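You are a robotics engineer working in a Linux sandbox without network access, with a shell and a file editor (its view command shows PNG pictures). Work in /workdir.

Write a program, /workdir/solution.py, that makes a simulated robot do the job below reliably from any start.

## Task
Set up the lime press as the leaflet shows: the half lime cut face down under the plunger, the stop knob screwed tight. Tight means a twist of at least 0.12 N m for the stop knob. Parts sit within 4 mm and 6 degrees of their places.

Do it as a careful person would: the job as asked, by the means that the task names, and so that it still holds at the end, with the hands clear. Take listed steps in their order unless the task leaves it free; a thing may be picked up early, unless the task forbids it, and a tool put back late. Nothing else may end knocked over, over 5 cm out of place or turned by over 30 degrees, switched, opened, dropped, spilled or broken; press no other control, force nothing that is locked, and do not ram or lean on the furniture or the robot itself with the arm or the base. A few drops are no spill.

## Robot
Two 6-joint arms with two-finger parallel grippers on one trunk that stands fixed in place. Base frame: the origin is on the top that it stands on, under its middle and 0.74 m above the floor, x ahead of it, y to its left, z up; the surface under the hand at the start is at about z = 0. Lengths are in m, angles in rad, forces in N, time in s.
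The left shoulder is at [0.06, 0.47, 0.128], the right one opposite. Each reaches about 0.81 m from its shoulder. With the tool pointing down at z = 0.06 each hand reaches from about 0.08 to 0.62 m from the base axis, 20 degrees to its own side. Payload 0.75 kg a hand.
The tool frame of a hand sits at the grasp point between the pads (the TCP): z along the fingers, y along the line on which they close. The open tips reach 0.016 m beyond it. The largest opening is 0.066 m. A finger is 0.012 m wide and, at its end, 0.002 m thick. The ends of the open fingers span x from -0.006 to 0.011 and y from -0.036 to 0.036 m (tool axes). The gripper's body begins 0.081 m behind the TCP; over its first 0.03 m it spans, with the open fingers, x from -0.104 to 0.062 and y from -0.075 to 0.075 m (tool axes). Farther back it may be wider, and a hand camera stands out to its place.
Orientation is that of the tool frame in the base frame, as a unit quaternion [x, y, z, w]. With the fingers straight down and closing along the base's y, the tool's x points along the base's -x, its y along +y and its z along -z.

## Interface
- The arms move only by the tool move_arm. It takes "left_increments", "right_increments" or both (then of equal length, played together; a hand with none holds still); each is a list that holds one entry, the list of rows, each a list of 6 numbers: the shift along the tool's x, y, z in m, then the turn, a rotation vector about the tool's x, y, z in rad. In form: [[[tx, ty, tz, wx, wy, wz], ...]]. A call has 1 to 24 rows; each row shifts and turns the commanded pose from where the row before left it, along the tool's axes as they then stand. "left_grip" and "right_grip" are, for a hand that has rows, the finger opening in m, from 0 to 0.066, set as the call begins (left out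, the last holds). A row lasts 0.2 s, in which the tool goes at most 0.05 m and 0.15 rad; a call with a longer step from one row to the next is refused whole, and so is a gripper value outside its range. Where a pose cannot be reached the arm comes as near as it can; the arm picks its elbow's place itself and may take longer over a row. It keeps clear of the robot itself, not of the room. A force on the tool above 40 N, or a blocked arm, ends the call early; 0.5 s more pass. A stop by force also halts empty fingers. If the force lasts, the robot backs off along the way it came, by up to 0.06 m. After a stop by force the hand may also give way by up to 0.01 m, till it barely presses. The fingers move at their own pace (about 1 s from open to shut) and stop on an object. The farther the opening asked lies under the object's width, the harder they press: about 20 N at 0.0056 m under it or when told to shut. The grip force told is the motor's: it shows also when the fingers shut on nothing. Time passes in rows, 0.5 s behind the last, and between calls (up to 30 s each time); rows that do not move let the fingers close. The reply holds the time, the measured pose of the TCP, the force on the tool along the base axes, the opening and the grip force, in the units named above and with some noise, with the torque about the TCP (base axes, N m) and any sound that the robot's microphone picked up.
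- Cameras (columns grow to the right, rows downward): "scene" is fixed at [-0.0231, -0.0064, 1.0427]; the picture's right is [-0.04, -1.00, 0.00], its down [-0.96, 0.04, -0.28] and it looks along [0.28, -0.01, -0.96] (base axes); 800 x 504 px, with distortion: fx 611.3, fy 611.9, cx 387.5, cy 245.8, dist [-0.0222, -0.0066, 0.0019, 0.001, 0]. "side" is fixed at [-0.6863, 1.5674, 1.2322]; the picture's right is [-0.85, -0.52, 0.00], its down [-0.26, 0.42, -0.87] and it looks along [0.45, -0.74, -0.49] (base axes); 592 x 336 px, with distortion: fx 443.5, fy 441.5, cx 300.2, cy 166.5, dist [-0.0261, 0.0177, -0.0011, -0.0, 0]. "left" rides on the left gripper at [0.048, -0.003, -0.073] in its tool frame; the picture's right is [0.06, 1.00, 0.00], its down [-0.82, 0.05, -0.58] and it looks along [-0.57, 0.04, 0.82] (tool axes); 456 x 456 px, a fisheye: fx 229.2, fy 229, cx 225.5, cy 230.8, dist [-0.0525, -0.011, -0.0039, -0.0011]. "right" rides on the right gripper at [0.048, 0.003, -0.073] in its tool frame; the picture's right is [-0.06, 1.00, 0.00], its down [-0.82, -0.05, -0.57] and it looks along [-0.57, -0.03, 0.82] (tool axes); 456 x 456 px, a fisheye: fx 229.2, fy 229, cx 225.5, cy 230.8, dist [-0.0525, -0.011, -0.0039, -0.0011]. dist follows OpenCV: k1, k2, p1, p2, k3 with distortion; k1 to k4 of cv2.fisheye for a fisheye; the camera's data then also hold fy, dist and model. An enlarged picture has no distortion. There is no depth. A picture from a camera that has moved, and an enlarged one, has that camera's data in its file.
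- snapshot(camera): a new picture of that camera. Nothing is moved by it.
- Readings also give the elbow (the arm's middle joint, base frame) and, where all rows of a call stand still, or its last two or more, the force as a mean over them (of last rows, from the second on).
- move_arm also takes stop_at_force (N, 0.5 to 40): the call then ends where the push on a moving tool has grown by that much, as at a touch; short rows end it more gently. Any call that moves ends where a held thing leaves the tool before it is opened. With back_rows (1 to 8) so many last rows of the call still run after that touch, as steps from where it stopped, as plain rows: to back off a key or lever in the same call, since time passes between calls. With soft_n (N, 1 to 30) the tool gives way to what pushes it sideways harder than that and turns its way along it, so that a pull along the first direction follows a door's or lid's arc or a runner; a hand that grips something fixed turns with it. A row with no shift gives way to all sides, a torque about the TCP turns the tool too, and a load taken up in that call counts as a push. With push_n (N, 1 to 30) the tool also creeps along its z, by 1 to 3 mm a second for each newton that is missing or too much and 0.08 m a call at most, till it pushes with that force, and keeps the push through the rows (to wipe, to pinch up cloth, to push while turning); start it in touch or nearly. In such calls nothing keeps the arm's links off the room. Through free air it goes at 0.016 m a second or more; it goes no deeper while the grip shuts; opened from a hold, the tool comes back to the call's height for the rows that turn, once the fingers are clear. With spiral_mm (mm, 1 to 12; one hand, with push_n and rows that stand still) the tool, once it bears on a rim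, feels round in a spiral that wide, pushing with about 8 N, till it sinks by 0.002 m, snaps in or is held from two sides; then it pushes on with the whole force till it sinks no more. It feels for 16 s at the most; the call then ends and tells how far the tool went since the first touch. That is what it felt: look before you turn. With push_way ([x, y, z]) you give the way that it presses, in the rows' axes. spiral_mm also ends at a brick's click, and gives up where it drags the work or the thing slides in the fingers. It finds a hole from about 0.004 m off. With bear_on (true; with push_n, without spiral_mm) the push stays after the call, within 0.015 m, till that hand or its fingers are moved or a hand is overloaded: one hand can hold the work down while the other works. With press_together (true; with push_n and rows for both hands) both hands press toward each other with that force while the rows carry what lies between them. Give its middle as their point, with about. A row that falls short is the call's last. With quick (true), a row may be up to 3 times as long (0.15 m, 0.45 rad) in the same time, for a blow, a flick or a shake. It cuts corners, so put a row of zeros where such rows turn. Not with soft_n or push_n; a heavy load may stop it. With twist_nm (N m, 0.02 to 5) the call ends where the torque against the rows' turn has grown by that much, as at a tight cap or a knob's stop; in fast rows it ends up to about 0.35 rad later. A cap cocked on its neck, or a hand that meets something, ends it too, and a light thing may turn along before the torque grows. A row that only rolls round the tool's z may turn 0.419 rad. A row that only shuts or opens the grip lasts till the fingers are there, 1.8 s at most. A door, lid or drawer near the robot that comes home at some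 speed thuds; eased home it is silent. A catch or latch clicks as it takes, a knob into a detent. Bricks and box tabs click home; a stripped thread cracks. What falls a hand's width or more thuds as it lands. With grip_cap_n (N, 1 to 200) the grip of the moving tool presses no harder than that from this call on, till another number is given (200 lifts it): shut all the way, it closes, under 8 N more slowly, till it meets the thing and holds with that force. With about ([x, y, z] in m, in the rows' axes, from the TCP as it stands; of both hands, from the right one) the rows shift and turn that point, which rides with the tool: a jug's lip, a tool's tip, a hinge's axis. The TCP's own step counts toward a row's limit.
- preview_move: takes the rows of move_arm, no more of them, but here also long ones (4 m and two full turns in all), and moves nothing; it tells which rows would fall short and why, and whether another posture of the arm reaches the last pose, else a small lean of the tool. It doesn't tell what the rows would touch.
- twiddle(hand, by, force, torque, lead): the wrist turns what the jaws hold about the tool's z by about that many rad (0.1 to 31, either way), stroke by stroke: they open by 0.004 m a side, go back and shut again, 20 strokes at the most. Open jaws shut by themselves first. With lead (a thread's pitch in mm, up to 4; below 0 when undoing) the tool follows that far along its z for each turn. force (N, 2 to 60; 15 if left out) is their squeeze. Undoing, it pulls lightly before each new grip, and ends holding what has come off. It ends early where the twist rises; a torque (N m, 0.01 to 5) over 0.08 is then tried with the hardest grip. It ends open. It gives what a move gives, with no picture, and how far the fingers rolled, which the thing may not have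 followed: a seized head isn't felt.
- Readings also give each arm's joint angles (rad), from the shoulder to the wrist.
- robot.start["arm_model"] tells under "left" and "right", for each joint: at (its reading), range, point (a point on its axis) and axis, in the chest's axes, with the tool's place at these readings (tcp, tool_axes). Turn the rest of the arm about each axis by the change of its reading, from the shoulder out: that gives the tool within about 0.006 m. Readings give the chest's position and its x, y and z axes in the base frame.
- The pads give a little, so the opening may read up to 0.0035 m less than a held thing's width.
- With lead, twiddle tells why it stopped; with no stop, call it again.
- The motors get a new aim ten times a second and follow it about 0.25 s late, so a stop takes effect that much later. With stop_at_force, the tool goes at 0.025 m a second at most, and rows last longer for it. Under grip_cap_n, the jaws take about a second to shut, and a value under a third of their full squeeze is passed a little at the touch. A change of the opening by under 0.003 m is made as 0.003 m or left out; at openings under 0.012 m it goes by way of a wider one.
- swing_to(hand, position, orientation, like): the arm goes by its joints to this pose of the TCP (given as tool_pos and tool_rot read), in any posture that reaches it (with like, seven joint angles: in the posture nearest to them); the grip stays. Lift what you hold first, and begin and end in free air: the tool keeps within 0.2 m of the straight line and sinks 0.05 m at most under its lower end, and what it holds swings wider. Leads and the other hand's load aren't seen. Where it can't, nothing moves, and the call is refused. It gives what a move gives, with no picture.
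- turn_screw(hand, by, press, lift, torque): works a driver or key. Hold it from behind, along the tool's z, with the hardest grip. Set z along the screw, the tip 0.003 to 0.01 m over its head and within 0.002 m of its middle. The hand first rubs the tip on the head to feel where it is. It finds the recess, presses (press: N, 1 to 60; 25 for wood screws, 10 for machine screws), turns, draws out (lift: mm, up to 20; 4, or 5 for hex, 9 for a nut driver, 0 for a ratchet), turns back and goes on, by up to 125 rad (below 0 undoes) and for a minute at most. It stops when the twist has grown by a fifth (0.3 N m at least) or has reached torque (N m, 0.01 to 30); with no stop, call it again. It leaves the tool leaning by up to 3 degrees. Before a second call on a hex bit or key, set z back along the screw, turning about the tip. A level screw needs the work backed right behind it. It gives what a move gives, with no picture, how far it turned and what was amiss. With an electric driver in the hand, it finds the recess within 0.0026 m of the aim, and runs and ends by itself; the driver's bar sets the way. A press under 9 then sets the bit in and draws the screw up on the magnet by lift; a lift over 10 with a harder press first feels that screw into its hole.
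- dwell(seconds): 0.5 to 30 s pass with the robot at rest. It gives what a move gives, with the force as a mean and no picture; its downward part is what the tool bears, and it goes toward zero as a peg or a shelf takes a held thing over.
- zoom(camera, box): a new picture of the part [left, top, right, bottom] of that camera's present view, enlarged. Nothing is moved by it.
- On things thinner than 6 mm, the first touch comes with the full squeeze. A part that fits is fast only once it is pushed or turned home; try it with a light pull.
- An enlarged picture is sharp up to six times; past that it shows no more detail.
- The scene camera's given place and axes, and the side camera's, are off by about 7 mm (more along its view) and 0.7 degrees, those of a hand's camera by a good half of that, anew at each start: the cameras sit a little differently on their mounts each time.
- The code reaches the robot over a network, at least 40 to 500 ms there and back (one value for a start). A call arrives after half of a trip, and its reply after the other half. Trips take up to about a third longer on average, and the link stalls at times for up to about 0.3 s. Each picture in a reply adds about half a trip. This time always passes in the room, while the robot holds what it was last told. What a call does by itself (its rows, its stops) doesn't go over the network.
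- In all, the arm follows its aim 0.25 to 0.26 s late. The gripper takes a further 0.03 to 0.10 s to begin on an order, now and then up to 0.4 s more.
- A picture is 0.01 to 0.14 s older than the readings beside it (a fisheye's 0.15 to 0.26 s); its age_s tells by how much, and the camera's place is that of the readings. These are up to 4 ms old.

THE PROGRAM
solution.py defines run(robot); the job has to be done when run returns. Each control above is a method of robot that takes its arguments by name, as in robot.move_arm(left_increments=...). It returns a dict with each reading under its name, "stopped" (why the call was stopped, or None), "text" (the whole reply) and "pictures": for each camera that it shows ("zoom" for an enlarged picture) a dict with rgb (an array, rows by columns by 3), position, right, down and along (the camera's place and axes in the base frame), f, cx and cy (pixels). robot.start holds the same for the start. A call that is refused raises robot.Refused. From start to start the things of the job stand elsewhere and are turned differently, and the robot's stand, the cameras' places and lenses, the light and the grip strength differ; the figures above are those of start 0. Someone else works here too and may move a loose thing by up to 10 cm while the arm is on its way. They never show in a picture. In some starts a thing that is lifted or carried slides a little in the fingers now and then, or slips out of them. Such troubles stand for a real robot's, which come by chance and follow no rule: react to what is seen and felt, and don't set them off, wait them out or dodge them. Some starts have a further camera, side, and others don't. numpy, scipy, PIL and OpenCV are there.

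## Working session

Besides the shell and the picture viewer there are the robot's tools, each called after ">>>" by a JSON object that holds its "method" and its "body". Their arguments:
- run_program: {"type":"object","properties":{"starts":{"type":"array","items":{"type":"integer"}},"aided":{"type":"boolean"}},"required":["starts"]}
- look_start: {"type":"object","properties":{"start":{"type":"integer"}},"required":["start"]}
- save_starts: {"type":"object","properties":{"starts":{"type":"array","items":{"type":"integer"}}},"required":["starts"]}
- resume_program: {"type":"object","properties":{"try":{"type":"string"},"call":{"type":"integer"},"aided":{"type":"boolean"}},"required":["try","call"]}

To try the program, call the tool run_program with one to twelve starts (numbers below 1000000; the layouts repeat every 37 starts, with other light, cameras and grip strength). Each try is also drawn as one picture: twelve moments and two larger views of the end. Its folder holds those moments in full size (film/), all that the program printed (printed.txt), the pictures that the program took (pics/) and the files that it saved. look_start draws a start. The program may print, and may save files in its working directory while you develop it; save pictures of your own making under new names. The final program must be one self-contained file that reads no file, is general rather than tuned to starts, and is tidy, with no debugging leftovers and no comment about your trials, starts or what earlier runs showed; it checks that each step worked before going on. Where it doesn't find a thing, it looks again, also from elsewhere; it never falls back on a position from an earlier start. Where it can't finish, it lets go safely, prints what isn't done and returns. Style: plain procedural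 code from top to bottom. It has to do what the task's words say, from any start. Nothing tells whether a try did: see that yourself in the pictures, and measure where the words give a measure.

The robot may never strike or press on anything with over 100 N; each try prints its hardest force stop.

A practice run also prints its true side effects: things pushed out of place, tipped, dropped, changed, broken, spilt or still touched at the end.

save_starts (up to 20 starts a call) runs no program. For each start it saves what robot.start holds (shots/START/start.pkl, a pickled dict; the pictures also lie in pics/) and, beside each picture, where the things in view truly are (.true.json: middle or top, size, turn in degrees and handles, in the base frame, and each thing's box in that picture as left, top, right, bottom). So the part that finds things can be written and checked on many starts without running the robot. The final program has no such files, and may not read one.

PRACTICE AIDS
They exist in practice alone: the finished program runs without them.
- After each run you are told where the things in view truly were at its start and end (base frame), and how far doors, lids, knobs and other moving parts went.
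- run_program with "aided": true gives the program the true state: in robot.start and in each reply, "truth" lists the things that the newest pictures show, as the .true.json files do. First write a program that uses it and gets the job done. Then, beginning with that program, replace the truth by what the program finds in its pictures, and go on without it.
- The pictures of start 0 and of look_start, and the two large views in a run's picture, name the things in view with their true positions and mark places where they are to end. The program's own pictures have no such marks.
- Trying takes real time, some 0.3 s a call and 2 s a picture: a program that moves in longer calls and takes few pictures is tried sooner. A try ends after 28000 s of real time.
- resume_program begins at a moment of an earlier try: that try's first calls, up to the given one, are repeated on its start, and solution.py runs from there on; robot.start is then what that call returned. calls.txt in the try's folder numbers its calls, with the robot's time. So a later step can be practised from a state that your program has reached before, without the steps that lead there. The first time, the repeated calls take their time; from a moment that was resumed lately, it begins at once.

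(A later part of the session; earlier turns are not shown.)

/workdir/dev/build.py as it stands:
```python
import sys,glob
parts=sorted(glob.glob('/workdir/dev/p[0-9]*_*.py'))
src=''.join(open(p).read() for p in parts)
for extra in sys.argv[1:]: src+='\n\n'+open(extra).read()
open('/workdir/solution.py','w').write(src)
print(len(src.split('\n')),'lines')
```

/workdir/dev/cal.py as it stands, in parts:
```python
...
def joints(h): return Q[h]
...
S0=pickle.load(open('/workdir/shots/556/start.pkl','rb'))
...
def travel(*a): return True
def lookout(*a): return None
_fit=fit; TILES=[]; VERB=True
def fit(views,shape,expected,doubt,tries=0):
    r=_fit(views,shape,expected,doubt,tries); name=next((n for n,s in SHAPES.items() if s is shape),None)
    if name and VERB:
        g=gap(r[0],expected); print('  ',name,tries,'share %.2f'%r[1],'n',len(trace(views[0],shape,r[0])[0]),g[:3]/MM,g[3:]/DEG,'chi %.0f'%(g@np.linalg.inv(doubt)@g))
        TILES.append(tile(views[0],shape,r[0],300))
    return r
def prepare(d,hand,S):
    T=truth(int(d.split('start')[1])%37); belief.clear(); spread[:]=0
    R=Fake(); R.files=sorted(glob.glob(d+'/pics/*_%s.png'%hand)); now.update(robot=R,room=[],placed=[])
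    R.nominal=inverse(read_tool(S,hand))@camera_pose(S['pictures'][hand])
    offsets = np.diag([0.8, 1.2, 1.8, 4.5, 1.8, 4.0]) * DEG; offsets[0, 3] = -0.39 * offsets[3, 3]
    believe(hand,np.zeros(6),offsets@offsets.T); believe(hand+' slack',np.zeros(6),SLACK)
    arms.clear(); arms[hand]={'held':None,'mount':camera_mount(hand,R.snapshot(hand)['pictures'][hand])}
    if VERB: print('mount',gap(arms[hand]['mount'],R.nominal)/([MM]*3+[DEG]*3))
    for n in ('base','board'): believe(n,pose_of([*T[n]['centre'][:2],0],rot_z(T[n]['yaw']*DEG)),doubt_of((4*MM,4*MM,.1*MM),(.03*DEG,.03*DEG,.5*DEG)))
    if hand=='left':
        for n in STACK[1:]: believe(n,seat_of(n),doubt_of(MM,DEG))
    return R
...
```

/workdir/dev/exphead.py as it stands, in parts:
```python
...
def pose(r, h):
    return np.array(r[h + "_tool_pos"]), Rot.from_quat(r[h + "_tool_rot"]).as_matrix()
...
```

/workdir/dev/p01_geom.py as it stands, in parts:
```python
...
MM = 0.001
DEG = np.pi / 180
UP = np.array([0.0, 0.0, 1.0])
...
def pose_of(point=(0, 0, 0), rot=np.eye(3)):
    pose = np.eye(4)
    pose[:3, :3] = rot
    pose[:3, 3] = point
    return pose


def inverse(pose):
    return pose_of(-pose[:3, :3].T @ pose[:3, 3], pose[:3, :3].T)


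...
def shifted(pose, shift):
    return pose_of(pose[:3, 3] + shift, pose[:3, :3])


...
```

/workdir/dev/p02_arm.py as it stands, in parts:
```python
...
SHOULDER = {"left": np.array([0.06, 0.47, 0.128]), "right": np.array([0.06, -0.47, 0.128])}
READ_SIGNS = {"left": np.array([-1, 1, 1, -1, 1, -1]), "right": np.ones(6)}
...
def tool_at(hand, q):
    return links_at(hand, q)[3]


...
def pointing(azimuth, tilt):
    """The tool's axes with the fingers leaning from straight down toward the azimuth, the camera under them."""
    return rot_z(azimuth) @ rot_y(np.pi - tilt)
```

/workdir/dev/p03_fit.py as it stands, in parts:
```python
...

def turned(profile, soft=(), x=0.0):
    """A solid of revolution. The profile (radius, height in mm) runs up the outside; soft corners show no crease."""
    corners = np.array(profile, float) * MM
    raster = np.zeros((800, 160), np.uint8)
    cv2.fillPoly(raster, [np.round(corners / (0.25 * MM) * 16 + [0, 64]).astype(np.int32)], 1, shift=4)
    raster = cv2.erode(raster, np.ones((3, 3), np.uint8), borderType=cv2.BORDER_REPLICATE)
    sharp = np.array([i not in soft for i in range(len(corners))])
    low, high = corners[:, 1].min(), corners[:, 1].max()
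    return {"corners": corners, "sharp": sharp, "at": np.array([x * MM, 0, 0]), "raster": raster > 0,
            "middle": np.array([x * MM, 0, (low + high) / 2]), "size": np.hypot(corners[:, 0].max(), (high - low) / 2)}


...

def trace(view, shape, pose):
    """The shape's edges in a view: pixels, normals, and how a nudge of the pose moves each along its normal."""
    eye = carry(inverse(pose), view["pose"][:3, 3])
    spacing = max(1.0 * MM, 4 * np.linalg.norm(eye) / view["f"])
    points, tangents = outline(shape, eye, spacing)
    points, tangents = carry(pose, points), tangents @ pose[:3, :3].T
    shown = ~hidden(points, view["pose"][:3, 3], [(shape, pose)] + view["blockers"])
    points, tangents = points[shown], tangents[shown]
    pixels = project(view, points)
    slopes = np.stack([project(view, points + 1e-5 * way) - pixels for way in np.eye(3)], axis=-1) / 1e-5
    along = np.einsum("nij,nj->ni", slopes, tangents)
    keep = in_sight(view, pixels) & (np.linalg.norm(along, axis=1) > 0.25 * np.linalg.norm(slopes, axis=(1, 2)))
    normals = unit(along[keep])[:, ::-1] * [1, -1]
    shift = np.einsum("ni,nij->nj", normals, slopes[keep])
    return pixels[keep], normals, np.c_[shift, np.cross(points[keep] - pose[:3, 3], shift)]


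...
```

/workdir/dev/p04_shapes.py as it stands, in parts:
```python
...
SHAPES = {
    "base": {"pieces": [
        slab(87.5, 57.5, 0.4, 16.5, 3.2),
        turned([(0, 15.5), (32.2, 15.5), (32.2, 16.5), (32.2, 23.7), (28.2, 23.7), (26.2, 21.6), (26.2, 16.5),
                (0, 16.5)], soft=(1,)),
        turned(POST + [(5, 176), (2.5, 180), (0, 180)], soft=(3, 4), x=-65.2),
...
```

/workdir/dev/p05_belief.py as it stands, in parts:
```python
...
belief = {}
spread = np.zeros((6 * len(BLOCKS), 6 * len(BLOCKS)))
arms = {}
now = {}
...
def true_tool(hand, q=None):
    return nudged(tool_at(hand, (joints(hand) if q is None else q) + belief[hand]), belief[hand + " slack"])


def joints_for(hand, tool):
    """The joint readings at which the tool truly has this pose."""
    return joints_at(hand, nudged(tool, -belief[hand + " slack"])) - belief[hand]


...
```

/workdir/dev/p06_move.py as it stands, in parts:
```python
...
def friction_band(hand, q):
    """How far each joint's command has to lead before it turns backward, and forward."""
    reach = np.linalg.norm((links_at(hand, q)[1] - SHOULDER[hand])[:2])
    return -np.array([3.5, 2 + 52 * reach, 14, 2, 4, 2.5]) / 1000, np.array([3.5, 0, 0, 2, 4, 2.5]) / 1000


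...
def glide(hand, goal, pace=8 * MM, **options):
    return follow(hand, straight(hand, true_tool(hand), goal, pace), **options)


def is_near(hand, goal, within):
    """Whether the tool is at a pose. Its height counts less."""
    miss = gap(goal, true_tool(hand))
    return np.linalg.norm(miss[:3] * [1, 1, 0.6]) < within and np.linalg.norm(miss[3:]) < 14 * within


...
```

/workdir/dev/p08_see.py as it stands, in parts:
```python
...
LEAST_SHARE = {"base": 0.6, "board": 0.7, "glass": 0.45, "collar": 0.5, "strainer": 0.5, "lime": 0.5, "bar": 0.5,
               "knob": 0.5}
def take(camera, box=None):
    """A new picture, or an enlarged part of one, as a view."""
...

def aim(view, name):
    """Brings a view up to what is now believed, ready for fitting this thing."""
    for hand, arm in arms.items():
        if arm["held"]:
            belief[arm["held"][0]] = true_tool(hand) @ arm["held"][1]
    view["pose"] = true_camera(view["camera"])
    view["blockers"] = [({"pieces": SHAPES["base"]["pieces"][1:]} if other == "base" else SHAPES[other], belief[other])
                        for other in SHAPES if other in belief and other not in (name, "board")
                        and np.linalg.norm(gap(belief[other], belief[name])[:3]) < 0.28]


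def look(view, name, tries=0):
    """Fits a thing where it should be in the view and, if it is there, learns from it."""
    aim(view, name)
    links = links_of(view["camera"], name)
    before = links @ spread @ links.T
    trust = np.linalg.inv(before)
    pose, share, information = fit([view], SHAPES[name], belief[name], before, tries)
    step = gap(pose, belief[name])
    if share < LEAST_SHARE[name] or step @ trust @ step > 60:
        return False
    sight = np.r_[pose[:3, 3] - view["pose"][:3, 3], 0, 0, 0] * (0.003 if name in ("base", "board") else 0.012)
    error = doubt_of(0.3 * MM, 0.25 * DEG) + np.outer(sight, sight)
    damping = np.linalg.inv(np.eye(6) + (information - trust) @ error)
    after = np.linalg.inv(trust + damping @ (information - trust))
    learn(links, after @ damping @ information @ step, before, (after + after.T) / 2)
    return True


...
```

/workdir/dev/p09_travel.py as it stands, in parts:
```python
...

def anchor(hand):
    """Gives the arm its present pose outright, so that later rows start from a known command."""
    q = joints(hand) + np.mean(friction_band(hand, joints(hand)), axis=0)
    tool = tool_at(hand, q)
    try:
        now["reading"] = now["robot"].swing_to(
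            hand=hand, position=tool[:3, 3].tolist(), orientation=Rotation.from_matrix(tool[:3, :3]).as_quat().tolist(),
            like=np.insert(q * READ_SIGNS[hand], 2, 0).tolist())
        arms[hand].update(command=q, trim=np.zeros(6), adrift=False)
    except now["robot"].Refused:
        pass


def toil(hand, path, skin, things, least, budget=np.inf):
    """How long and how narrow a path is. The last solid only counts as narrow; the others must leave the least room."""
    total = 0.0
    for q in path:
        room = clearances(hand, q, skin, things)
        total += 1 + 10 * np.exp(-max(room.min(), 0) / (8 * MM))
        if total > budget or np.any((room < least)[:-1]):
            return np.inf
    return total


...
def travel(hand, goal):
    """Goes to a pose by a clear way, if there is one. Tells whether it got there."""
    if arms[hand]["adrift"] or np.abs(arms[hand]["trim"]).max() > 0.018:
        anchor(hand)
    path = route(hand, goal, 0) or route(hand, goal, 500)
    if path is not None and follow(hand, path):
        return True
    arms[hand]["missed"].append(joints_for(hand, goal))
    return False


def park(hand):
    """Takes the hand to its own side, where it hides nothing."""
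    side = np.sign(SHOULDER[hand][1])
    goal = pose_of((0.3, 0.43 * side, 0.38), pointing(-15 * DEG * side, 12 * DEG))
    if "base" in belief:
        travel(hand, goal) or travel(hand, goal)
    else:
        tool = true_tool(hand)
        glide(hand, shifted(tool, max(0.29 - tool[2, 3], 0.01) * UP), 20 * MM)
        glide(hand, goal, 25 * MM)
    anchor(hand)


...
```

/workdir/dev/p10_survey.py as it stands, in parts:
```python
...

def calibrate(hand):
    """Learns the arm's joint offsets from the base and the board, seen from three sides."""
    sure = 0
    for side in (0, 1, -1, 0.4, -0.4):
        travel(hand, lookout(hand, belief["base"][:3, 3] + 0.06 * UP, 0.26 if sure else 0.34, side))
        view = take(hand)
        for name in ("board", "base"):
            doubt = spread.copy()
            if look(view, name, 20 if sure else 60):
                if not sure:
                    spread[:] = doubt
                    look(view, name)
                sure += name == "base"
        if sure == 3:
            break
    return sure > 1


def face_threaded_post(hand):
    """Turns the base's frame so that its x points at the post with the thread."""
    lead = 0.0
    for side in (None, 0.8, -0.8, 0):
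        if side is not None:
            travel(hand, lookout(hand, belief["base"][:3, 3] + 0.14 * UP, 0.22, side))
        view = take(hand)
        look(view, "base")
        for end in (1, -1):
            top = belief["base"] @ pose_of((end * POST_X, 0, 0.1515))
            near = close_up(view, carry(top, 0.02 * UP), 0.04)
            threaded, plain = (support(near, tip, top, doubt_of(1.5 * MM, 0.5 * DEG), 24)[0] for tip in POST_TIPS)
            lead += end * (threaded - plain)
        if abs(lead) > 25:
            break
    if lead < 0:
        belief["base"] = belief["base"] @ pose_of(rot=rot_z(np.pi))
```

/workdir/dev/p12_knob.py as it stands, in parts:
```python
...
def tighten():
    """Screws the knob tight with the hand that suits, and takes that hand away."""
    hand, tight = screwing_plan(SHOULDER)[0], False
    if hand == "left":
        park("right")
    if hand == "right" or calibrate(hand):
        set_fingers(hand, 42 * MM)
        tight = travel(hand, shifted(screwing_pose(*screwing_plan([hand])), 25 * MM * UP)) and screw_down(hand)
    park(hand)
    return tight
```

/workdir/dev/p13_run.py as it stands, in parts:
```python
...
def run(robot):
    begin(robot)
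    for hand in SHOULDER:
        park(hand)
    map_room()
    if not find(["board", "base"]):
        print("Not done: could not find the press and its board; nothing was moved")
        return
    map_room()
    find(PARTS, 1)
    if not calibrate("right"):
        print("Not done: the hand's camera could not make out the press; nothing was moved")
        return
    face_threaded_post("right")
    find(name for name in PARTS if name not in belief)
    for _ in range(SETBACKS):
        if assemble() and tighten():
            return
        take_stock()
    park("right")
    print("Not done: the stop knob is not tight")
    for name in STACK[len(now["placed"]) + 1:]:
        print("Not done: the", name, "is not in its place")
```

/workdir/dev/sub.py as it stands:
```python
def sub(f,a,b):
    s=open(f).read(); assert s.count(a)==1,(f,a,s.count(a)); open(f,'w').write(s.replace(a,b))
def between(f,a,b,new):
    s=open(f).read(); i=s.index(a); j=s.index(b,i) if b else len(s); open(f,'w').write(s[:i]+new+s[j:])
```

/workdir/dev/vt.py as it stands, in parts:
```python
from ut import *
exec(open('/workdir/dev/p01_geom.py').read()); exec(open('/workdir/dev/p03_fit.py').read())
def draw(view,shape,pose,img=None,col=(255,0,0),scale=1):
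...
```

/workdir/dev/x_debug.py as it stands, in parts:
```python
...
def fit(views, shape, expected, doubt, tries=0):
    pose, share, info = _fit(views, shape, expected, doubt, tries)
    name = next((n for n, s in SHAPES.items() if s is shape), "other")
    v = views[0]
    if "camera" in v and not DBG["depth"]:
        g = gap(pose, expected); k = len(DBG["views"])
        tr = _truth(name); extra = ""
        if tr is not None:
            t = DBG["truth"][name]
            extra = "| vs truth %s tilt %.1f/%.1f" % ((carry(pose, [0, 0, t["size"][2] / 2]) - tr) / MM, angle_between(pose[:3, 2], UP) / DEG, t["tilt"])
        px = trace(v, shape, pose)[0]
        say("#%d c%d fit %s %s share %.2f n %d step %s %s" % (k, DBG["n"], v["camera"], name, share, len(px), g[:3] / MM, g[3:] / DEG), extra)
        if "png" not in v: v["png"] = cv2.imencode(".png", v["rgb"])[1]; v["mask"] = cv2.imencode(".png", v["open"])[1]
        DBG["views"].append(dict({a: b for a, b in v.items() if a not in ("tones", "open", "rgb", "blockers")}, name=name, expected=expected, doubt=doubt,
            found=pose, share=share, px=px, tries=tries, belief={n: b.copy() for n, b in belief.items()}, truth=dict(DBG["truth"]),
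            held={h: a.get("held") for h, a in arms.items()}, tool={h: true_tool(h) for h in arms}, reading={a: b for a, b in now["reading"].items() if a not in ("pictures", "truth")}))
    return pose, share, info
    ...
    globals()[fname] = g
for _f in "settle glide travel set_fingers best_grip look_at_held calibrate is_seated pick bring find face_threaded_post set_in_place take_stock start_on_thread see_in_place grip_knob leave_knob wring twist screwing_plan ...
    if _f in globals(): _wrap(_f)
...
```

View /workdir/pics/a.png

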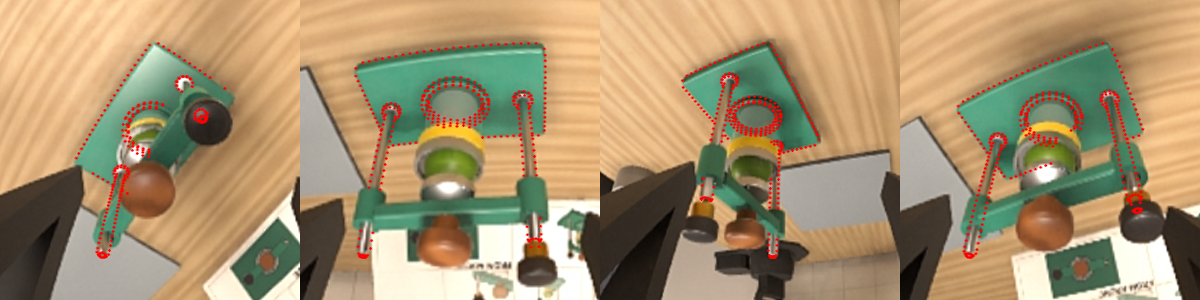

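```bash
cd /workdir/dev; python3 - <<'E'
s=open('/workdir/dev/p03_fit.py').read(); print(s[s.index('def turned('):s.index('def trace(')])
E
```

```text
def turned(profile, soft=(), x=0.0):
    """A solid of revolution. The profile (radius, height in mm) runs up the outside; soft corners show no crease."""
    corners = np.array(profile, float) * MM
    raster = np.zeros((800, 160), np.uint8)
    cv2.fillPoly(raster, [np.round(corners / (0.25 * MM) * 16 + [0, 64]).astype(np.int32)], 1, shift=4)
    raster = cv2.erode(raster, np.ones((3, 3), np.uint8), borderType=cv2.BORDER_REPLICATE)
    sharp = np.array([i not in soft for i in range(len(corners))])
    low, high = corners[:, 1].min(), corners[:, 1].max()
    return {"corners": corners, "sharp": sharp, "at": np.array([x * MM, 0, 0]), "raster": raster > 0,
            "middle": np.array([x * MM, 0, (low + high) / 2]), "size": np.hypot(corners[:, 0].max(), (high - low) / 2)}


def slab(half_x, half_y, bottom, top, rounding):
    """A box with rounded edges, in mm."""
    middle, half = np.array([0, 0, (bottom + top) / 2]) * MM, np.array([half_x, half_y, (top - bottom) / 2]) * MM
    return {"at": middle, "rounding": rounding * MM, "half": half - rounding * MM,
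            "middle": middle, "size": np.linalg.norm(half)}


def inside(piece, points):
    p = points - piece["at"]
    if "half" in piece:
        return np.linalg.norm(np.maximum(np.abs(p) - piece["half"], 0), axis=-1) < piece["rounding"] - 0.25 * MM
    col = np.clip(np.hypot(p[..., 0], p[..., 1]) / (0.25 * MM) + 0.5, 0, 159).astype(int)
    row = np.clip(p[..., 2] / (0.25 * MM) + 4.5, 0, 799).astype(int)
    return piece["raster"][row, col]


def along_line(a, b, spacing):
    count = max(1, int(np.linalg.norm(b - a) / spacing))
    share = (np.arange(count)[:, None] + 0.5) / count
    return a + share * (b - a), np.tile(unit(b - a), (count, 1))


def turned_outline(piece, eye, spacing):
    corners, found = piece["corners"], []
    sides = np.diff(corners, axis=0)
    normals = unit(np.c_[sides[:, 1], -sides[:, 0]])
    reach, bearing = np.hypot(eye[0], eye[1]), heading(eye)
    for i, (radius, height) in enumerate(corners):
        if radius == 0:
            continue
        count = max(12, int(2 * np.pi * radius / spacing))
        turn = bearing + (np.arange(count) + 0.5) * 2 * np.pi / count
        toward = np.c_[reach * np.cos(turn - bearing) - radius, np.full(count, eye[2] - height)]
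        before, after = toward @ normals[i - 1] > 0, toward @ normals[i % len(normals)] > 0
        turn = turn[(before | after) if piece["sharp"][i] else (before != after)]
        found.append((np.c_[radius * np.cos(turn), radius * np.sin(turn), np.full(len(turn), height)],
                      np.c_[-np.sin(turn), np.cos(turn), np.zeros(len(turn))]))
    for (r0, z0), (r1, z1), (out, up) in zip(corners, corners[1:], normals):
        cosine = (out * r0 - up * (eye[2] - z0)) / (out * reach) if out > 0.05 else 2
        for turn in (bearing + np.arccos(cosine) * np.array([-1, 1]) if abs(cosine) < 1 else ()):
            way = np.array([np.cos(turn), np.sin(turn), 0])
            found.append(along_line(r0 * way + z0 * UP, r1 * way + z1 * UP, spacing))
    return found


def slab_outline(piece, eye, spacing):
    found = []
    for axis in range(3):
        way = np.eye(3)[axis]
        for signs in ((1, 1), (1, -1), (-1, 1), (-1, -1)):
            middle = np.insert(np.array(signs, float), axis, 0) * piece["half"]
            for normal in (unit(np.cross(way, eye - middle)) * s for s in (1, -1)):
                if np.all(normal * middle >= 0):
                    centre, half = middle + normal * piece["rounding"], way * piece["half"]
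                    found.append(along_line(centre - half, centre + half, spacing))
    return found


def outline(shape, eye, spacing):
    """Points and tangents of the edges of a shape that face the eye (all in the shape's frame)."""
    found = [(np.zeros((0, 3)),) * 2] + shape.get("marks", [])
    for piece in shape.get("pieces", ()):
        edges = (slab_outline if "half" in piece else turned_outline)(piece, eye - piece["at"], spacing)
        found += [(points + piece["at"], tangents) for points, tangents in edges]
    return [np.concatenate(column) for column in zip(*found)]


def hidden(points, eye, blockers):
    """Which points lie behind one of the blockers, each a shape with its pose."""
    steps = np.r_[0.7, 1.2, 2, 3, np.arange(4.5, 60, 2), np.arange(60, 220, 4)] * MM
    behind = np.zeros(len(points), bool)
    for shape, pose in blockers:
        local = carry(inverse(pose), points)
        ways = unit(carry(inverse(pose), eye) - local)
        for piece in () if shape.get("clear") else shape.get("pieces", ()):
            along = np.sum((piece["middle"] - local) * ways, axis=1, keepdims=True)
            near = ~behind & (np.linalg.norm(local + along * ways - piece["middle"], axis=1) < piece["size"])
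            lengths = np.maximum(along[near] - piece["size"], 0) + steps[steps < 2 * piece["size"]]
            behind[near] = inside(piece, local[near, None] + ways[near, None] * lengths[..., None]).any(axis=1)
    return behind


# ---------------------------------------------------------------- pictures

def camera_pose(picture):
    axes = np.column_stack([picture["right"], picture["down"], picture["along"]])
    return pose_of(picture["position"], Rotation.from_matrix(axes).as_matrix())


def view_of(picture, pose):
    """A picture with the pose of its camera, and its brightness and two colour contrasts."""
    view = dict(picture, pose=pose, blockers=[])
    red, green, blue = cv2.GaussianBlur(picture["rgb"].astype(np.float32), (0, 0), 0.9).transpose(2, 0, 1)
    view["tones"] = np.dstack([(red + green + blue) / 3 + 25, 2.0 * (green - red), 1.0 * (green - blue)])
    view["open"] = np.ones(red.shape, np.uint8)
    if picture.get("model") == "fisheye":
        rows, cols = np.indices(red.shape)
        view["open"][np.hypot(cols - picture["cx"], rows - picture["cy"]) > 0.47 * red.shape[1]] = 0
    return view


def project(view, points):
    p = carry(inverse(view["pose"]), points)
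    x, y, z = p[..., 0], p[..., 1], p[..., 2]
    k = view.get("dist")
    if view.get("model") == "fisheye":
        radius = np.maximum(np.hypot(x, y), 1e-9)
        a = np.arctan2(radius, z)
        scale = a * (1 + k[0] * a**2 + k[1] * a**4 + k[2] * a**6 + k[3] * a**8) / radius
        x, y = x * scale, y * scale
    else:
        x, y = x / np.maximum(z, 1e-4), y / np.maximum(z, 1e-4)
        if k is not None:
            rr = np.minimum(x * x + y * y, 2.0)
            scale = 1 + k[0] * rr + k[1] * rr**2 + k[4] * rr**3
            x, y = (x * scale + 2 * k[2] * x * y + k[3] * (rr + 2 * x * x),
                    y * scale + 2 * k[3] * x * y + k[2] * (rr + 2 * y * y))
    return np.stack([view["cx"] + view["f"] * x, view["cy"] + view.get("fy", view["f"]) * y], axis=-1)


def sampled(image, pixels):
    pixels = pixels.astype(np.float32)
    return cv2.remap(image, pixels[..., 0], pixels[..., 1], cv2.INTER_LINEAR, borderMode=cv2.BORDER_REPLICATE)


def in_sight(view, pixels):
    rows, cols = view["open"].shape
    col, row = np.moveaxis(np.round(np.clip(pixels, -1, 5000)).astype(int), -1, 0)
    within = (col >= 3) & (col < cols - 3) & (row >= 3) & (row < rows - 3)
    return within & (view["open"][np.clip(row, 0, rows - 1), np.clip(col, 0, cols - 1)] > 0)


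def cover(view, points, margin=1.0 * MM):
    """Marks the part of a view behind the hull of these points as hidden."""
    local = carry(inverse(view["pose"]), points)
    points = points[local[:, 2] > 5 * MM]
    if len(points) > 2:
        hull = cv2.convexHull(np.clip(project(view, points), -20000, 20000).astype(np.int32))
        cv2.fillConvexPoly(view["open"], hull, 0)
        width = 2 * margin * view["f"] / np.linalg.norm(local, axis=1).mean()
        cv2.polylines(view["open"], [hull], True, 0, max(1, int(width)))


# ---------------------------------------------------------------- fitting a shape to edges
```

```bash
cd /workdir/dev; cat > a4.py <<'E'
from sub import *
sub('p08_see.py','''def aim(view, name):
    """Brings a view up to what is now believed, ready for fitting this thing."""
''','''def aim(view, name, riders=()):
    """Brings a view up to what is now believed, ready for fitting this thing."""
''')
sub('p08_see.py','''other not in (name, "board")
                        and np.linalg''','''other not in (name, "board", *riders)
                        and np.linalg''')
sub('p08_see.py','''def look(view, name, tries=0):
    """Fits a thing where it should be in the view and, if it is there, learns from it."""
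    aim(view, name)
''','''def laden(name, riders):
    """The shape of a thing together with those that stand on it."""
    pieces = list(SHAPES[name]["pieces"])
    for rider in riders:
        at = (inverse(belief[name]) @ belief[rider])[:3, 3]
        pieces += [dict(piece, at=piece["at"] + at, middle=piece["middle"] + at) for piece in SHAPES[rider]["pieces"]]
    return dict(SHAPES[name], pieces=pieces)


def look(view, name, tries=0, riders=()):
    """Fits a thing where it should be in the view and, if it is there, learns from it."""
    aim(view, name, riders)
''')
sub('p08_see.py','''fit([view], SHAPES[name], belief[name], before, tries)''','''fit([view], laden(name, riders), belief[name], before, tries)''')
s=open('p10_survey.py').read()
a=s.index('def calibrate('); b=s.index('def face_threaded_post')
s=s[:a]+'''def recall(values, doubt):
    """Sets the filter back to an earlier state."""
    belief.update(values)
    spread[:] = doubt


def see_press(view, first):
    """Fits the board and the press, in either order. Nothing is learnt unless the press is made out."""
    earlier = dict(belief), spread.copy()
    for names in (("board", "base"), ("base", "board")):
        seen = []
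        for name in names:
            doubt, riders = spread.copy(), now["placed"][1:] if name == "base" else ()
            if look(view, name, 60 if first else 20, riders):
                seen.append(name)
                if first:
                    spread[:] = doubt
                    look(view, name, 0, riders)
        if "base" in seen:
            return True
        recall(*earlier)
    return False


def calibrate(hand):
    """Learns the arm's joint offsets from the press and the board, seen from three sides. Two views must agree."""
    sure, earlier = 0, (dict(belief), spread.copy())
    for side in (0, 1, -1, 0.4, -0.4):
        travel(hand, lookout(hand, belief["base"][:3, 3] + 0.06 * UP, 0.26 if sure else 0.34, side))
        sure += see_press(take(hand), not sure)
        if sure == 3:
            break
    if sure < 2:
        recall(*earlier)
    return sure > 1


'''+s[b:]
open('p10_survey.py','w').write(s)

s=open('p09_travel.py').read()
a=s.index('def anchor('); b=s.index('def toil(')
s=s[:a]+'''def swing(hand, q):
    """Takes the arm to a posture by its joints. Later rows then start from a known command."""
    q = q + np.mean(friction_band(hand, q), axis=0)
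    tool = tool_at(hand, q)
    try:
        now["reading"] = now["robot"].swing_to(
            hand=hand, position=tool[:3, 3].tolist(), orientation=Rotation.from_matrix(tool[:3, :3]).as_quat().tolist(),
            like=np.insert(q * READ_SIGNS[hand], 2, 0).tolist())
        arms[hand].update(command=q, trim=np.zeros(6), adrift=False)
    except now["robot"].Refused:
        pass


'''+s[b:]
s=s.replace('''> 0.018:
        anchor(hand)''','''> 0.018:
        swing(hand, joints(hand))''')
a=s.index('def park('); b=s.index('def lookout(')
s=s[:a]+'''def rise_to(hand, goal):
    """Goes up and then straight to a pose. Rows may stop while the elbow is nearly straight; a swing then bends it."""
    tool = true_tool(hand)
    if glide(hand, shifted(tool, max(0.29 - tool[2, 3], 0.01) * UP), 20 * MM) and glide(hand, goal, 25 * MM):
        if is_near(hand, goal, 30 * MM):
            return True
    swing(hand, (2 * joints(hand) + joints_for(hand, goal)) / 3 - [0, 0.1, 0, 0, 0, 0])
    return False


def park(hand):
    """Takes the hand to its own side, where it hides nothing. Tells whether it got there."""
    side, go = np.sign(SHOULDER[hand][1]), travel if "base" in belief else rise_to
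    goal = pose_of((0.3, 0.43 * side, 0.38), pointing(-15 * DEG * side, 12 * DEG))
    there = any(go(hand, goal) for _ in range(3))
    swing(hand, joints(hand))
    return there


'''+s[b:]
open('p09_travel.py','w').write(s)
sub('p13_run.py','''    for hand in SHOULDER:
        park(hand)
''','''    if not all(park(hand) for hand in SHOULDER):
        print("Not done: could not take the hands out of the way; nothing was moved")
        return
''')
sub('p13_run.py','''    if not calibrate("right"):
''','''    if not calibrate("right"):
        park("right")
''')
E
python3 a4.py; grep -n anchor p*.py
sed -i 's/^        for n in STACK\[1:\]: believe(n,seat_of(n),doubt_of(MM,DEG))/&\n        now["placed"]=STACK[1:]/; s/name=next((n for n,s in SHAPES.items() if s is shape),None)/name=next((n for n,s in SHAPES.items() if s["pieces"][0] is shape.get("pieces",[0])[0]),None)/' cal.py
sed -i 's/name = next((n for n, s in SHAPES.items() if s is shape), "other")/name = next((n for n, s in SHAPES.items() if s["pieces"][0] is shape.get("pieces", [0])[0]), "other")/; s/tighten anchor/tighten swing/' x_debug.py
python3 cal.py
cat > cal3.py <<'E'
__name__='x'; exec(open('cal.py').read())
VERB=False; hand=sys.argv[1]; _f2=fit; LOG=[]
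def fit(views,shape,expected,doubt,tries=0):
    r=_f2(views,shape,expected,doubt,tries)
    if tries>=20: LOG.append(('b' if len(shape['pieces'])==1 else 'P')+'%02d'%(100*r[1]))
    return r
for d in sorted(glob.glob('/workdir/runs/08[01]_start*')):
    if len(glob.glob(d+'/pics/*_%s.png'%hand))<6: continue
    R=prepare(d,hand,S0); LOG.clear(); t=time.time(); ok=calibrate(hand)
    print(d[-3:],ok,*LOG,'%.0fs'%(time.time()-t))
E
python3 cal3.py left
```

```text
mount [ 1.8 -2.5  2.3 -0.2  0.   0.1]
   board 60 share 0.77 n 58 [ -3.1 -30.5  32.8] [-4.1  0.3 -0.5] chi 2
   board 0 share 0.72 n 61 [11.3 -2.5 -0.8] [-0.1 -0.4  1.4] chi 0
   base 60 share 0.67 n 302 [-22.1  -1.   -3.2] [-0.5  1.5 -1.4] chi 24
   base 0 share 0.47 n 366 [-0.6 -0.  -2.6] [-0.1 -0.4 -0.1] chi 1
   board 20 share 0.82 n 96 [-18.6 -15.3 -12.2] [-0.6 -0.2 -2.4] chi 12
   base 20 share 0.45 n 573 [11.6 13.4  5.4] [ 0.4 -0.7 -0.4] chi 14
   base 20 share 0.53 n 587 [-5.5 -4.5 -2.5] [-0.  -0.5 -1.3] chi 3
   board 20 share 0.82 n 96 [-18.6 -15.3 -12.2] [-0.6 -0.2 -2.4] chi 12
   board 20 share 0.74 n 63 [-27.    5.5  -1.4] [ 1.6 -0.3 -2. ] chi 5
   base 20 share 0.43 n 489 [13.2  8.1 -2.2] [-0.5 -1.2 -0.3] chi 8
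   base 20 share 0.50 n 510 [-4.6  2.3 -6.8] [ 0.9 -0.7 -1.3] chi 2
   board 20 share 0.74 n 63 [-27.    5.5  -1.4] [ 1.6 -0.3 -2. ] chi 5
   board 20 share 0.35 n 65 [-0.1 -1.   0.8] [ 0.1 -0.3 -0.2] chi 0
   base 20 share 0.52 n 535 [ 3.6 -3.1 -3.5] [-0.  -0.6 -1.1] chi 1
   base 20 share 0.52 n 535 [ 3.6 -3.1 -3.5] [-0.  -0.6 -1.1] chi 1
   board 20 share 0.35 n 65 [-0.1 -1.   0.8] [ 0.1 -0.3 -0.2] chi 0
   board 20 share 0.59 n 97 [ 4.1 -0.3 -5.1] [ 0.1 -0.6 -0.1] chi 1
   base 20 share 0.49 n 377 [-0.6  0.9 -6.1] [ 1.  -1.5 -1.6] chi 5
   base 20 share 0.49 n 377 [-0.6  0.9 -6.1] [ 1.  -1.5 -1.6] chi 5
   board 20 share 0.59 n 97 [ 4.1 -0.3 -5.1] [ 0.1 -0.6 -0.1] chi 1
False [0. 0. 0. 0. 0. 0.]
526 True b94 P72 b89 P58 P55 b89 b79 P63 b82 P66 11s
536 True b94 P74 b98 P69 b54 P65 7s
537 True b76 P67 b92 P65 b47 P61 6s
538 True b96 P71 b54 P63 b79 P61 6s
539 True b76 P67 b39 P65 b91 P63 7s
540 True b59 P74 b94 P67 b67 P66 7s
541 True b82 P75 b97 P60 b61 P70 7s
542 True b87 P69 b51 P64 b94 P58 P60 b95 9s
543 True b84 P71 b84 P63 b83 P58 P57 b83 b76 P67 10s
545 True b92 P75 b64 P61 b87 P54 P58 b87 b92 P59 P61 b90 12s
546 True b63 P71 b86 P71 b77 P66 7s
547 False b88 P73 b84 P54 P48 b84 b89 P57 P54 b89 b00 P57 P57 b00 b00 P59 P59 b00 16s
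548 True b94 P77 b98 P62 b51 P59 P59 b51 b00 P55 P55 b00 b00 P53 P53 b00 14s
549 True b96 P71 b75 P70 b97 P63 7s
552 True b95 P73 b97 P67 b68 P68 7s
553 True b89 P72 b91 P60 b56 P59 P59 b56 b52 P58 P58 b52 b64 P64 14s
554 True b94 P67 b68 P60 b72 P61 7s
555 True b98 P72 b98 P59 P63 b95 b72 P53 P54 b72 b87 P44 P45 b87 b79 P48 P48 b79 17s
556 False b76 P66 b82 P44 P53 b82 b73 P42 P49 b73 b35 P51 P51 b35 b58 P49 P49 b58 16s
557 True b49 P73 b99 P69 b44 P64 6s
```

```bash
cd /workdir/dev; cat > cal4.py <<'E'
__name__='x'; exec(open('cal.py').read())
VERB=False; hand=sys.argv[1]; mode=sys.argv[2]; _f2=fit; LOG=[]
def fit(views,shape,expected,doubt,tries=0):
    r=_f2(views,shape,expected,doubt,tries)
    if 'pieces' in shape: LOG.append(('b' if len(shape['pieces'])==1 else 'P')+'%02d'%(100*r[1]))
    return r
LEAST_SHARE['base']=0.5
def see_press(view,first):
    riders=['bar','knob'] if mode=='top' and hand=='left' else ()
    LOG.append('|'); doubt=spread.copy()
    if not look(view,'base',60 if first else 20,riders): return False
    spread[:]=doubt
    look(view,'base',0,riders); look(view,'board',20)
    return True
for d in sorted(glob.glob('/workdir/runs/08[01]_start*')):
    if len(glob.glob(d+'/pics/*_%s.png'%hand))<6: continue
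    R=prepare(d,hand,S0); LOG.clear(); t=time.time(); ok=calibrate(hand)
    print(d[-3:],*LOG)
E
export OMP_NUM_THREADS=1 OPENBLAS_NUM_THREADS=1; (python3 cal4.py left plain > /tmp/c1.txt & python3 cal4.py left top > /tmp/c2.txt; wait); paste /tmp/c1.txt /tmp/c2.txt | sed 's/ P/ /g'
```

```text
526 | 58 77 b94 | 61 65 b92 | 67 69 b77	526 | 77 73 b94 | 59 66 b90 | 67 67 b77
536 | 65 76 b93 | 75 75 b98 | 70 72 b54	536 | 79 77 b92 | 72 71 b97 | 68 65 b55
537 | 65 67 b75 | 75 72 b91 | 71 72 b48	537 | 71 70 b75 | 73 62 b85 | 65 64 b50
538 | 70 69 b96 | 60 61 b58 | 60 62 b76	538 | 75 75 b96 | 65 60 b57 | 56 56 b69
539 | 57 66 b76 | 68 68 b36 | 65 67 b90	539 | 68 68 b76 | 66 66 b37 | 62 60 b79
540 | 69 72 b85 | 69 71 b91 | 76 77 b67	540 | 75 74 b85 | 68 65 b89 | 69 66 b69
541 | 76 81 b81 | 63 65 b97 | 70 71 b58	541 | 82 79 b81 | 63 66 b96 | 70 70 b57
542 | 68 74 b89 | 75 75 b50 | 72 73 b94	542 | 72 73 b89 | 74 67 b49 | 70 69 b93
543 | 64 73 b86 | 73 76 b79 | 64 65 b76	543 | 75 73 b78 | 70 68 b81 | 57 55 b60
545 | 83 77 b94 | 65 68 b63 | 65 66 b85	545 | 82 73 b92 | 60 57 b61 | 52 54 b81
546 | 72 73 b88 | 74 74 b89 | 75 76 b77	546 | 76 76 b89 | 72 71 b84 | 71 74 b77
547 | 57 84 b87 | 59 61 b80 | 62 61 b87	547 | 76 78 b90 | 58 57 b82 | 59 63 b89
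548 | 78 88 b93 | 76 75 b92 | 69 69 b52	548 | 82 80 b96 | 69 64 b98 | 59 58 b52
549 | 68 72 b94 | 72 74 b78 | 72 72 b98	549 | 73 74 b96 | 74 73 b77 | 72 70 b96
552 | 56 74 b94 | 71 71 b99 | 72 72 b67	552 | 73 73 b93 | 70 70 b99 | 71 70 b67
553 | 66 75 b86 | 66 70 b89 | 66 67 b62	553 | 76 73 b86 | 65 65 b93 | 62 62 b59
554 | 60 68 b96 | 67 68 b64 | 71 71 b73	554 | 70 69 b92 | 66 65 b62 | 64 61 b64
555 | 67 74 b98 | 72 75 b97 | 77 77 b66	555 | 74 74 b98 | 68 65 b69 | 62 64 b73
556 | 59 74 b86 | 64 65 b91 | 64 64 b74	556 | 75 74 b83 | 63 68 b77 | 59 57 b72
557 | 72 73 b71 | 68 69 b97 | 67 69 b42	557 | 76 76 b72 | 68 65 b94 | 67 67 b43
```

```bash
cd /workdir/dev; cat > a4.py <<'E'
from sub import *
sub('p08_see.py','def aim(view, name, riders=()):','def aim(view, name):')
sub('p08_see.py','(name, "board", *riders)','(name, "board")')
s=open('p08_see.py').read()
a=s.index('def laden('); b=s.index('def look(view')
open('p08_see.py','w').write(s[:a]+s[b:])
sub('p08_see.py','def look(view, name, tries=0, riders=()):','def look(view, name, tries=0, grace=0.0):')
sub('p08_see.py','aim(view, name, riders)','aim(view, name)')
sub('p08_see.py','laden(name, riders)','SHAPES[name]')
sub('p08_see.py','if share < LEAST_SHARE[name] or step','if share < LEAST_SHARE[name] - grace or step')
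s=open('p10_survey.py').read()
a=s.index('def see_press('); b=s.index('def calibrate')
s=s[:a]+'''def see_press(view, tries):
    """Searches a view for the base, if need be by way of the board, and fits it again with what hides it in the right
    place. Nothing is learnt unless the base is made out."""
    values, doubt = dict(belief), spread.copy()
    for by_board in (False, True):
        if (not by_board or look(view, "board", tries)) and look(view, "base", tries, grace=0.1):
            spread[:] = doubt
            if look(view, "base", grace=0.02):
                look(view, "board", 20)
                return True
        recall(values, doubt)
    return False


'''+s[b:]
s=s.replace('see_press(take(hand), not sure)','see_press(take(hand), 20 if sure else 60)')
open('p10_survey.py','w').write(s)
E
python3 a4.py; cat > cal3.py <<'E'
__name__='x'; exec(open('cal.py').read())
VERB=False; hand=sys.argv[1]; _f2=fit; LOG=[]
def fit(views,shape,expected,doubt,tries=0):
    r=_f2(views,shape,expected,doubt,tries)
    if shape is SHAPES['base'] and not tries: LOG.append('%02d'%(100*r[1]))
    return r
new=calibrate; s=open('clean_v6.py').read(); exec(s[s.index('def calibrate('):s.index('def face_threaded_post')]); old=calibrate
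for d in sorted(glob.glob('/workdir/runs/08[01]_start*')):
    n=len(glob.glob(d+'/pics/*_%s.png'%hand))
    if n<6: continue
    R=prepare(d,hand,S0); old(hand); o=belief[hand].copy()
    R=prepare(d,hand,S0); LOG.clear(); ok=new(hand)
    print(d[-3:],ok,'views',n-1-len(R.files),*LOG,'d%.1f'%(np.abs(o-belief[hand]).max()/DEG),end=' | ')
E
export OMP_NUM_THREADS=1 OPENBLAS_NUM_THREADS=1; (python3 cal3.py left > /tmp/c1.txt 2>&1 & python3 cal3.py right > /tmp/c2.txt 2>&1; wait); cat /tmp/c1.txt; echo; echo; cat /tmp/c2.txt
```

```text
526 True views 3 77 65 69 d0.2 | 536 True views 3 76 75 72 d0.2 | 537 True views 3 67 72 72 d0.2 | 538 True views 3 69 61 62 d0.1 | 539 True views 3 66 68 67 d0.3 | 540 True views 3 72 71 77 d0.1 | 541 True views 3 81 65 71 d0.2 | 542 True views 3 74 75 73 d0.1 | 543 True views 3 73 76 65 d0.3 | 545 True views 3 77 68 66 d0.2 | 546 True views 3 73 74 76 d0.1 | 547 True views 3 84 61 61 d0.5 | 548 True views 3 88 75 69 d0.5 | 549 True views 3 72 74 72 d0.1 | 552 True views 3 74 71 72 d0.2 | 553 True views 3 75 70 67 d0.2 | 554 True views 3 68 68 71 d0.1 | 555 True views 3 74 75 77 d0.2 | 556 True views 3 74 65 64 d4.6 | 557 True views 3 73 69 69 d0.2 | 

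526 True views 3 73 76 71 d0.2 | 535 True views 3 75 67 69 d0.3 | 536 True views 3 74 70 70 d0.2 | 537 True views 3 63 68 76 d0.3 | 538 True views 3 72 64 74 d0.1 | 539 True views 3 76 68 67 d0.2 | 540 True views 3 64 69 67 d0.1 | 541 True views 3 75 67 77 d0.1 | 542 True views 3 77 67 76 d0.1 | 543 True views 3 75 76 77 d0.1 | 544 True views 3 79 70 76 d0.2 | 545 True views 3 74 66 70 d0.1 | 546 True views 3 76 72 75 d0.4 | 547 True views 3 74 69 72 d0.1 | 548 True views 3 76 72 76 d0.1 | 549 True views 3 78 66 77 d0.2 | 550 True views 3 75 73 74 d0.2 | 551 True views 3 74 69 74 d0.2 | 552 True views 3 72 70 74 d0.3 | 553 True views 3 74 68 75 d0.1 | 554 True views 3 78 75 77 d0.1 | 555 True views 3 68 68 73 d0.1 | 556 True views 3 75 68 72 d0.3 | 557 True views 3 76 68 72 d0.2 | 
```

```bash
cd /workdir/dev; cat > a4.py <<'E'
from sub import *
sub('p12_knob.py','''    if hand == "left":
        park("right")
    if hand == "right" or calibrate(hand):
''','''    if hand == "right" or park("right") and calibrate(hand):
''')
E
python3 a4.py; python3 build.py; cp ../solution.py clean_v7.py; awk 'length>120' ../solution.py; grep -nE 'open\(|pickle|truth|DBG|anchor' ../solution.py; python3 -c "exec(open('/workdir/solution.py').read()); print('ok')"
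```

```text
1821 lines
ok
```

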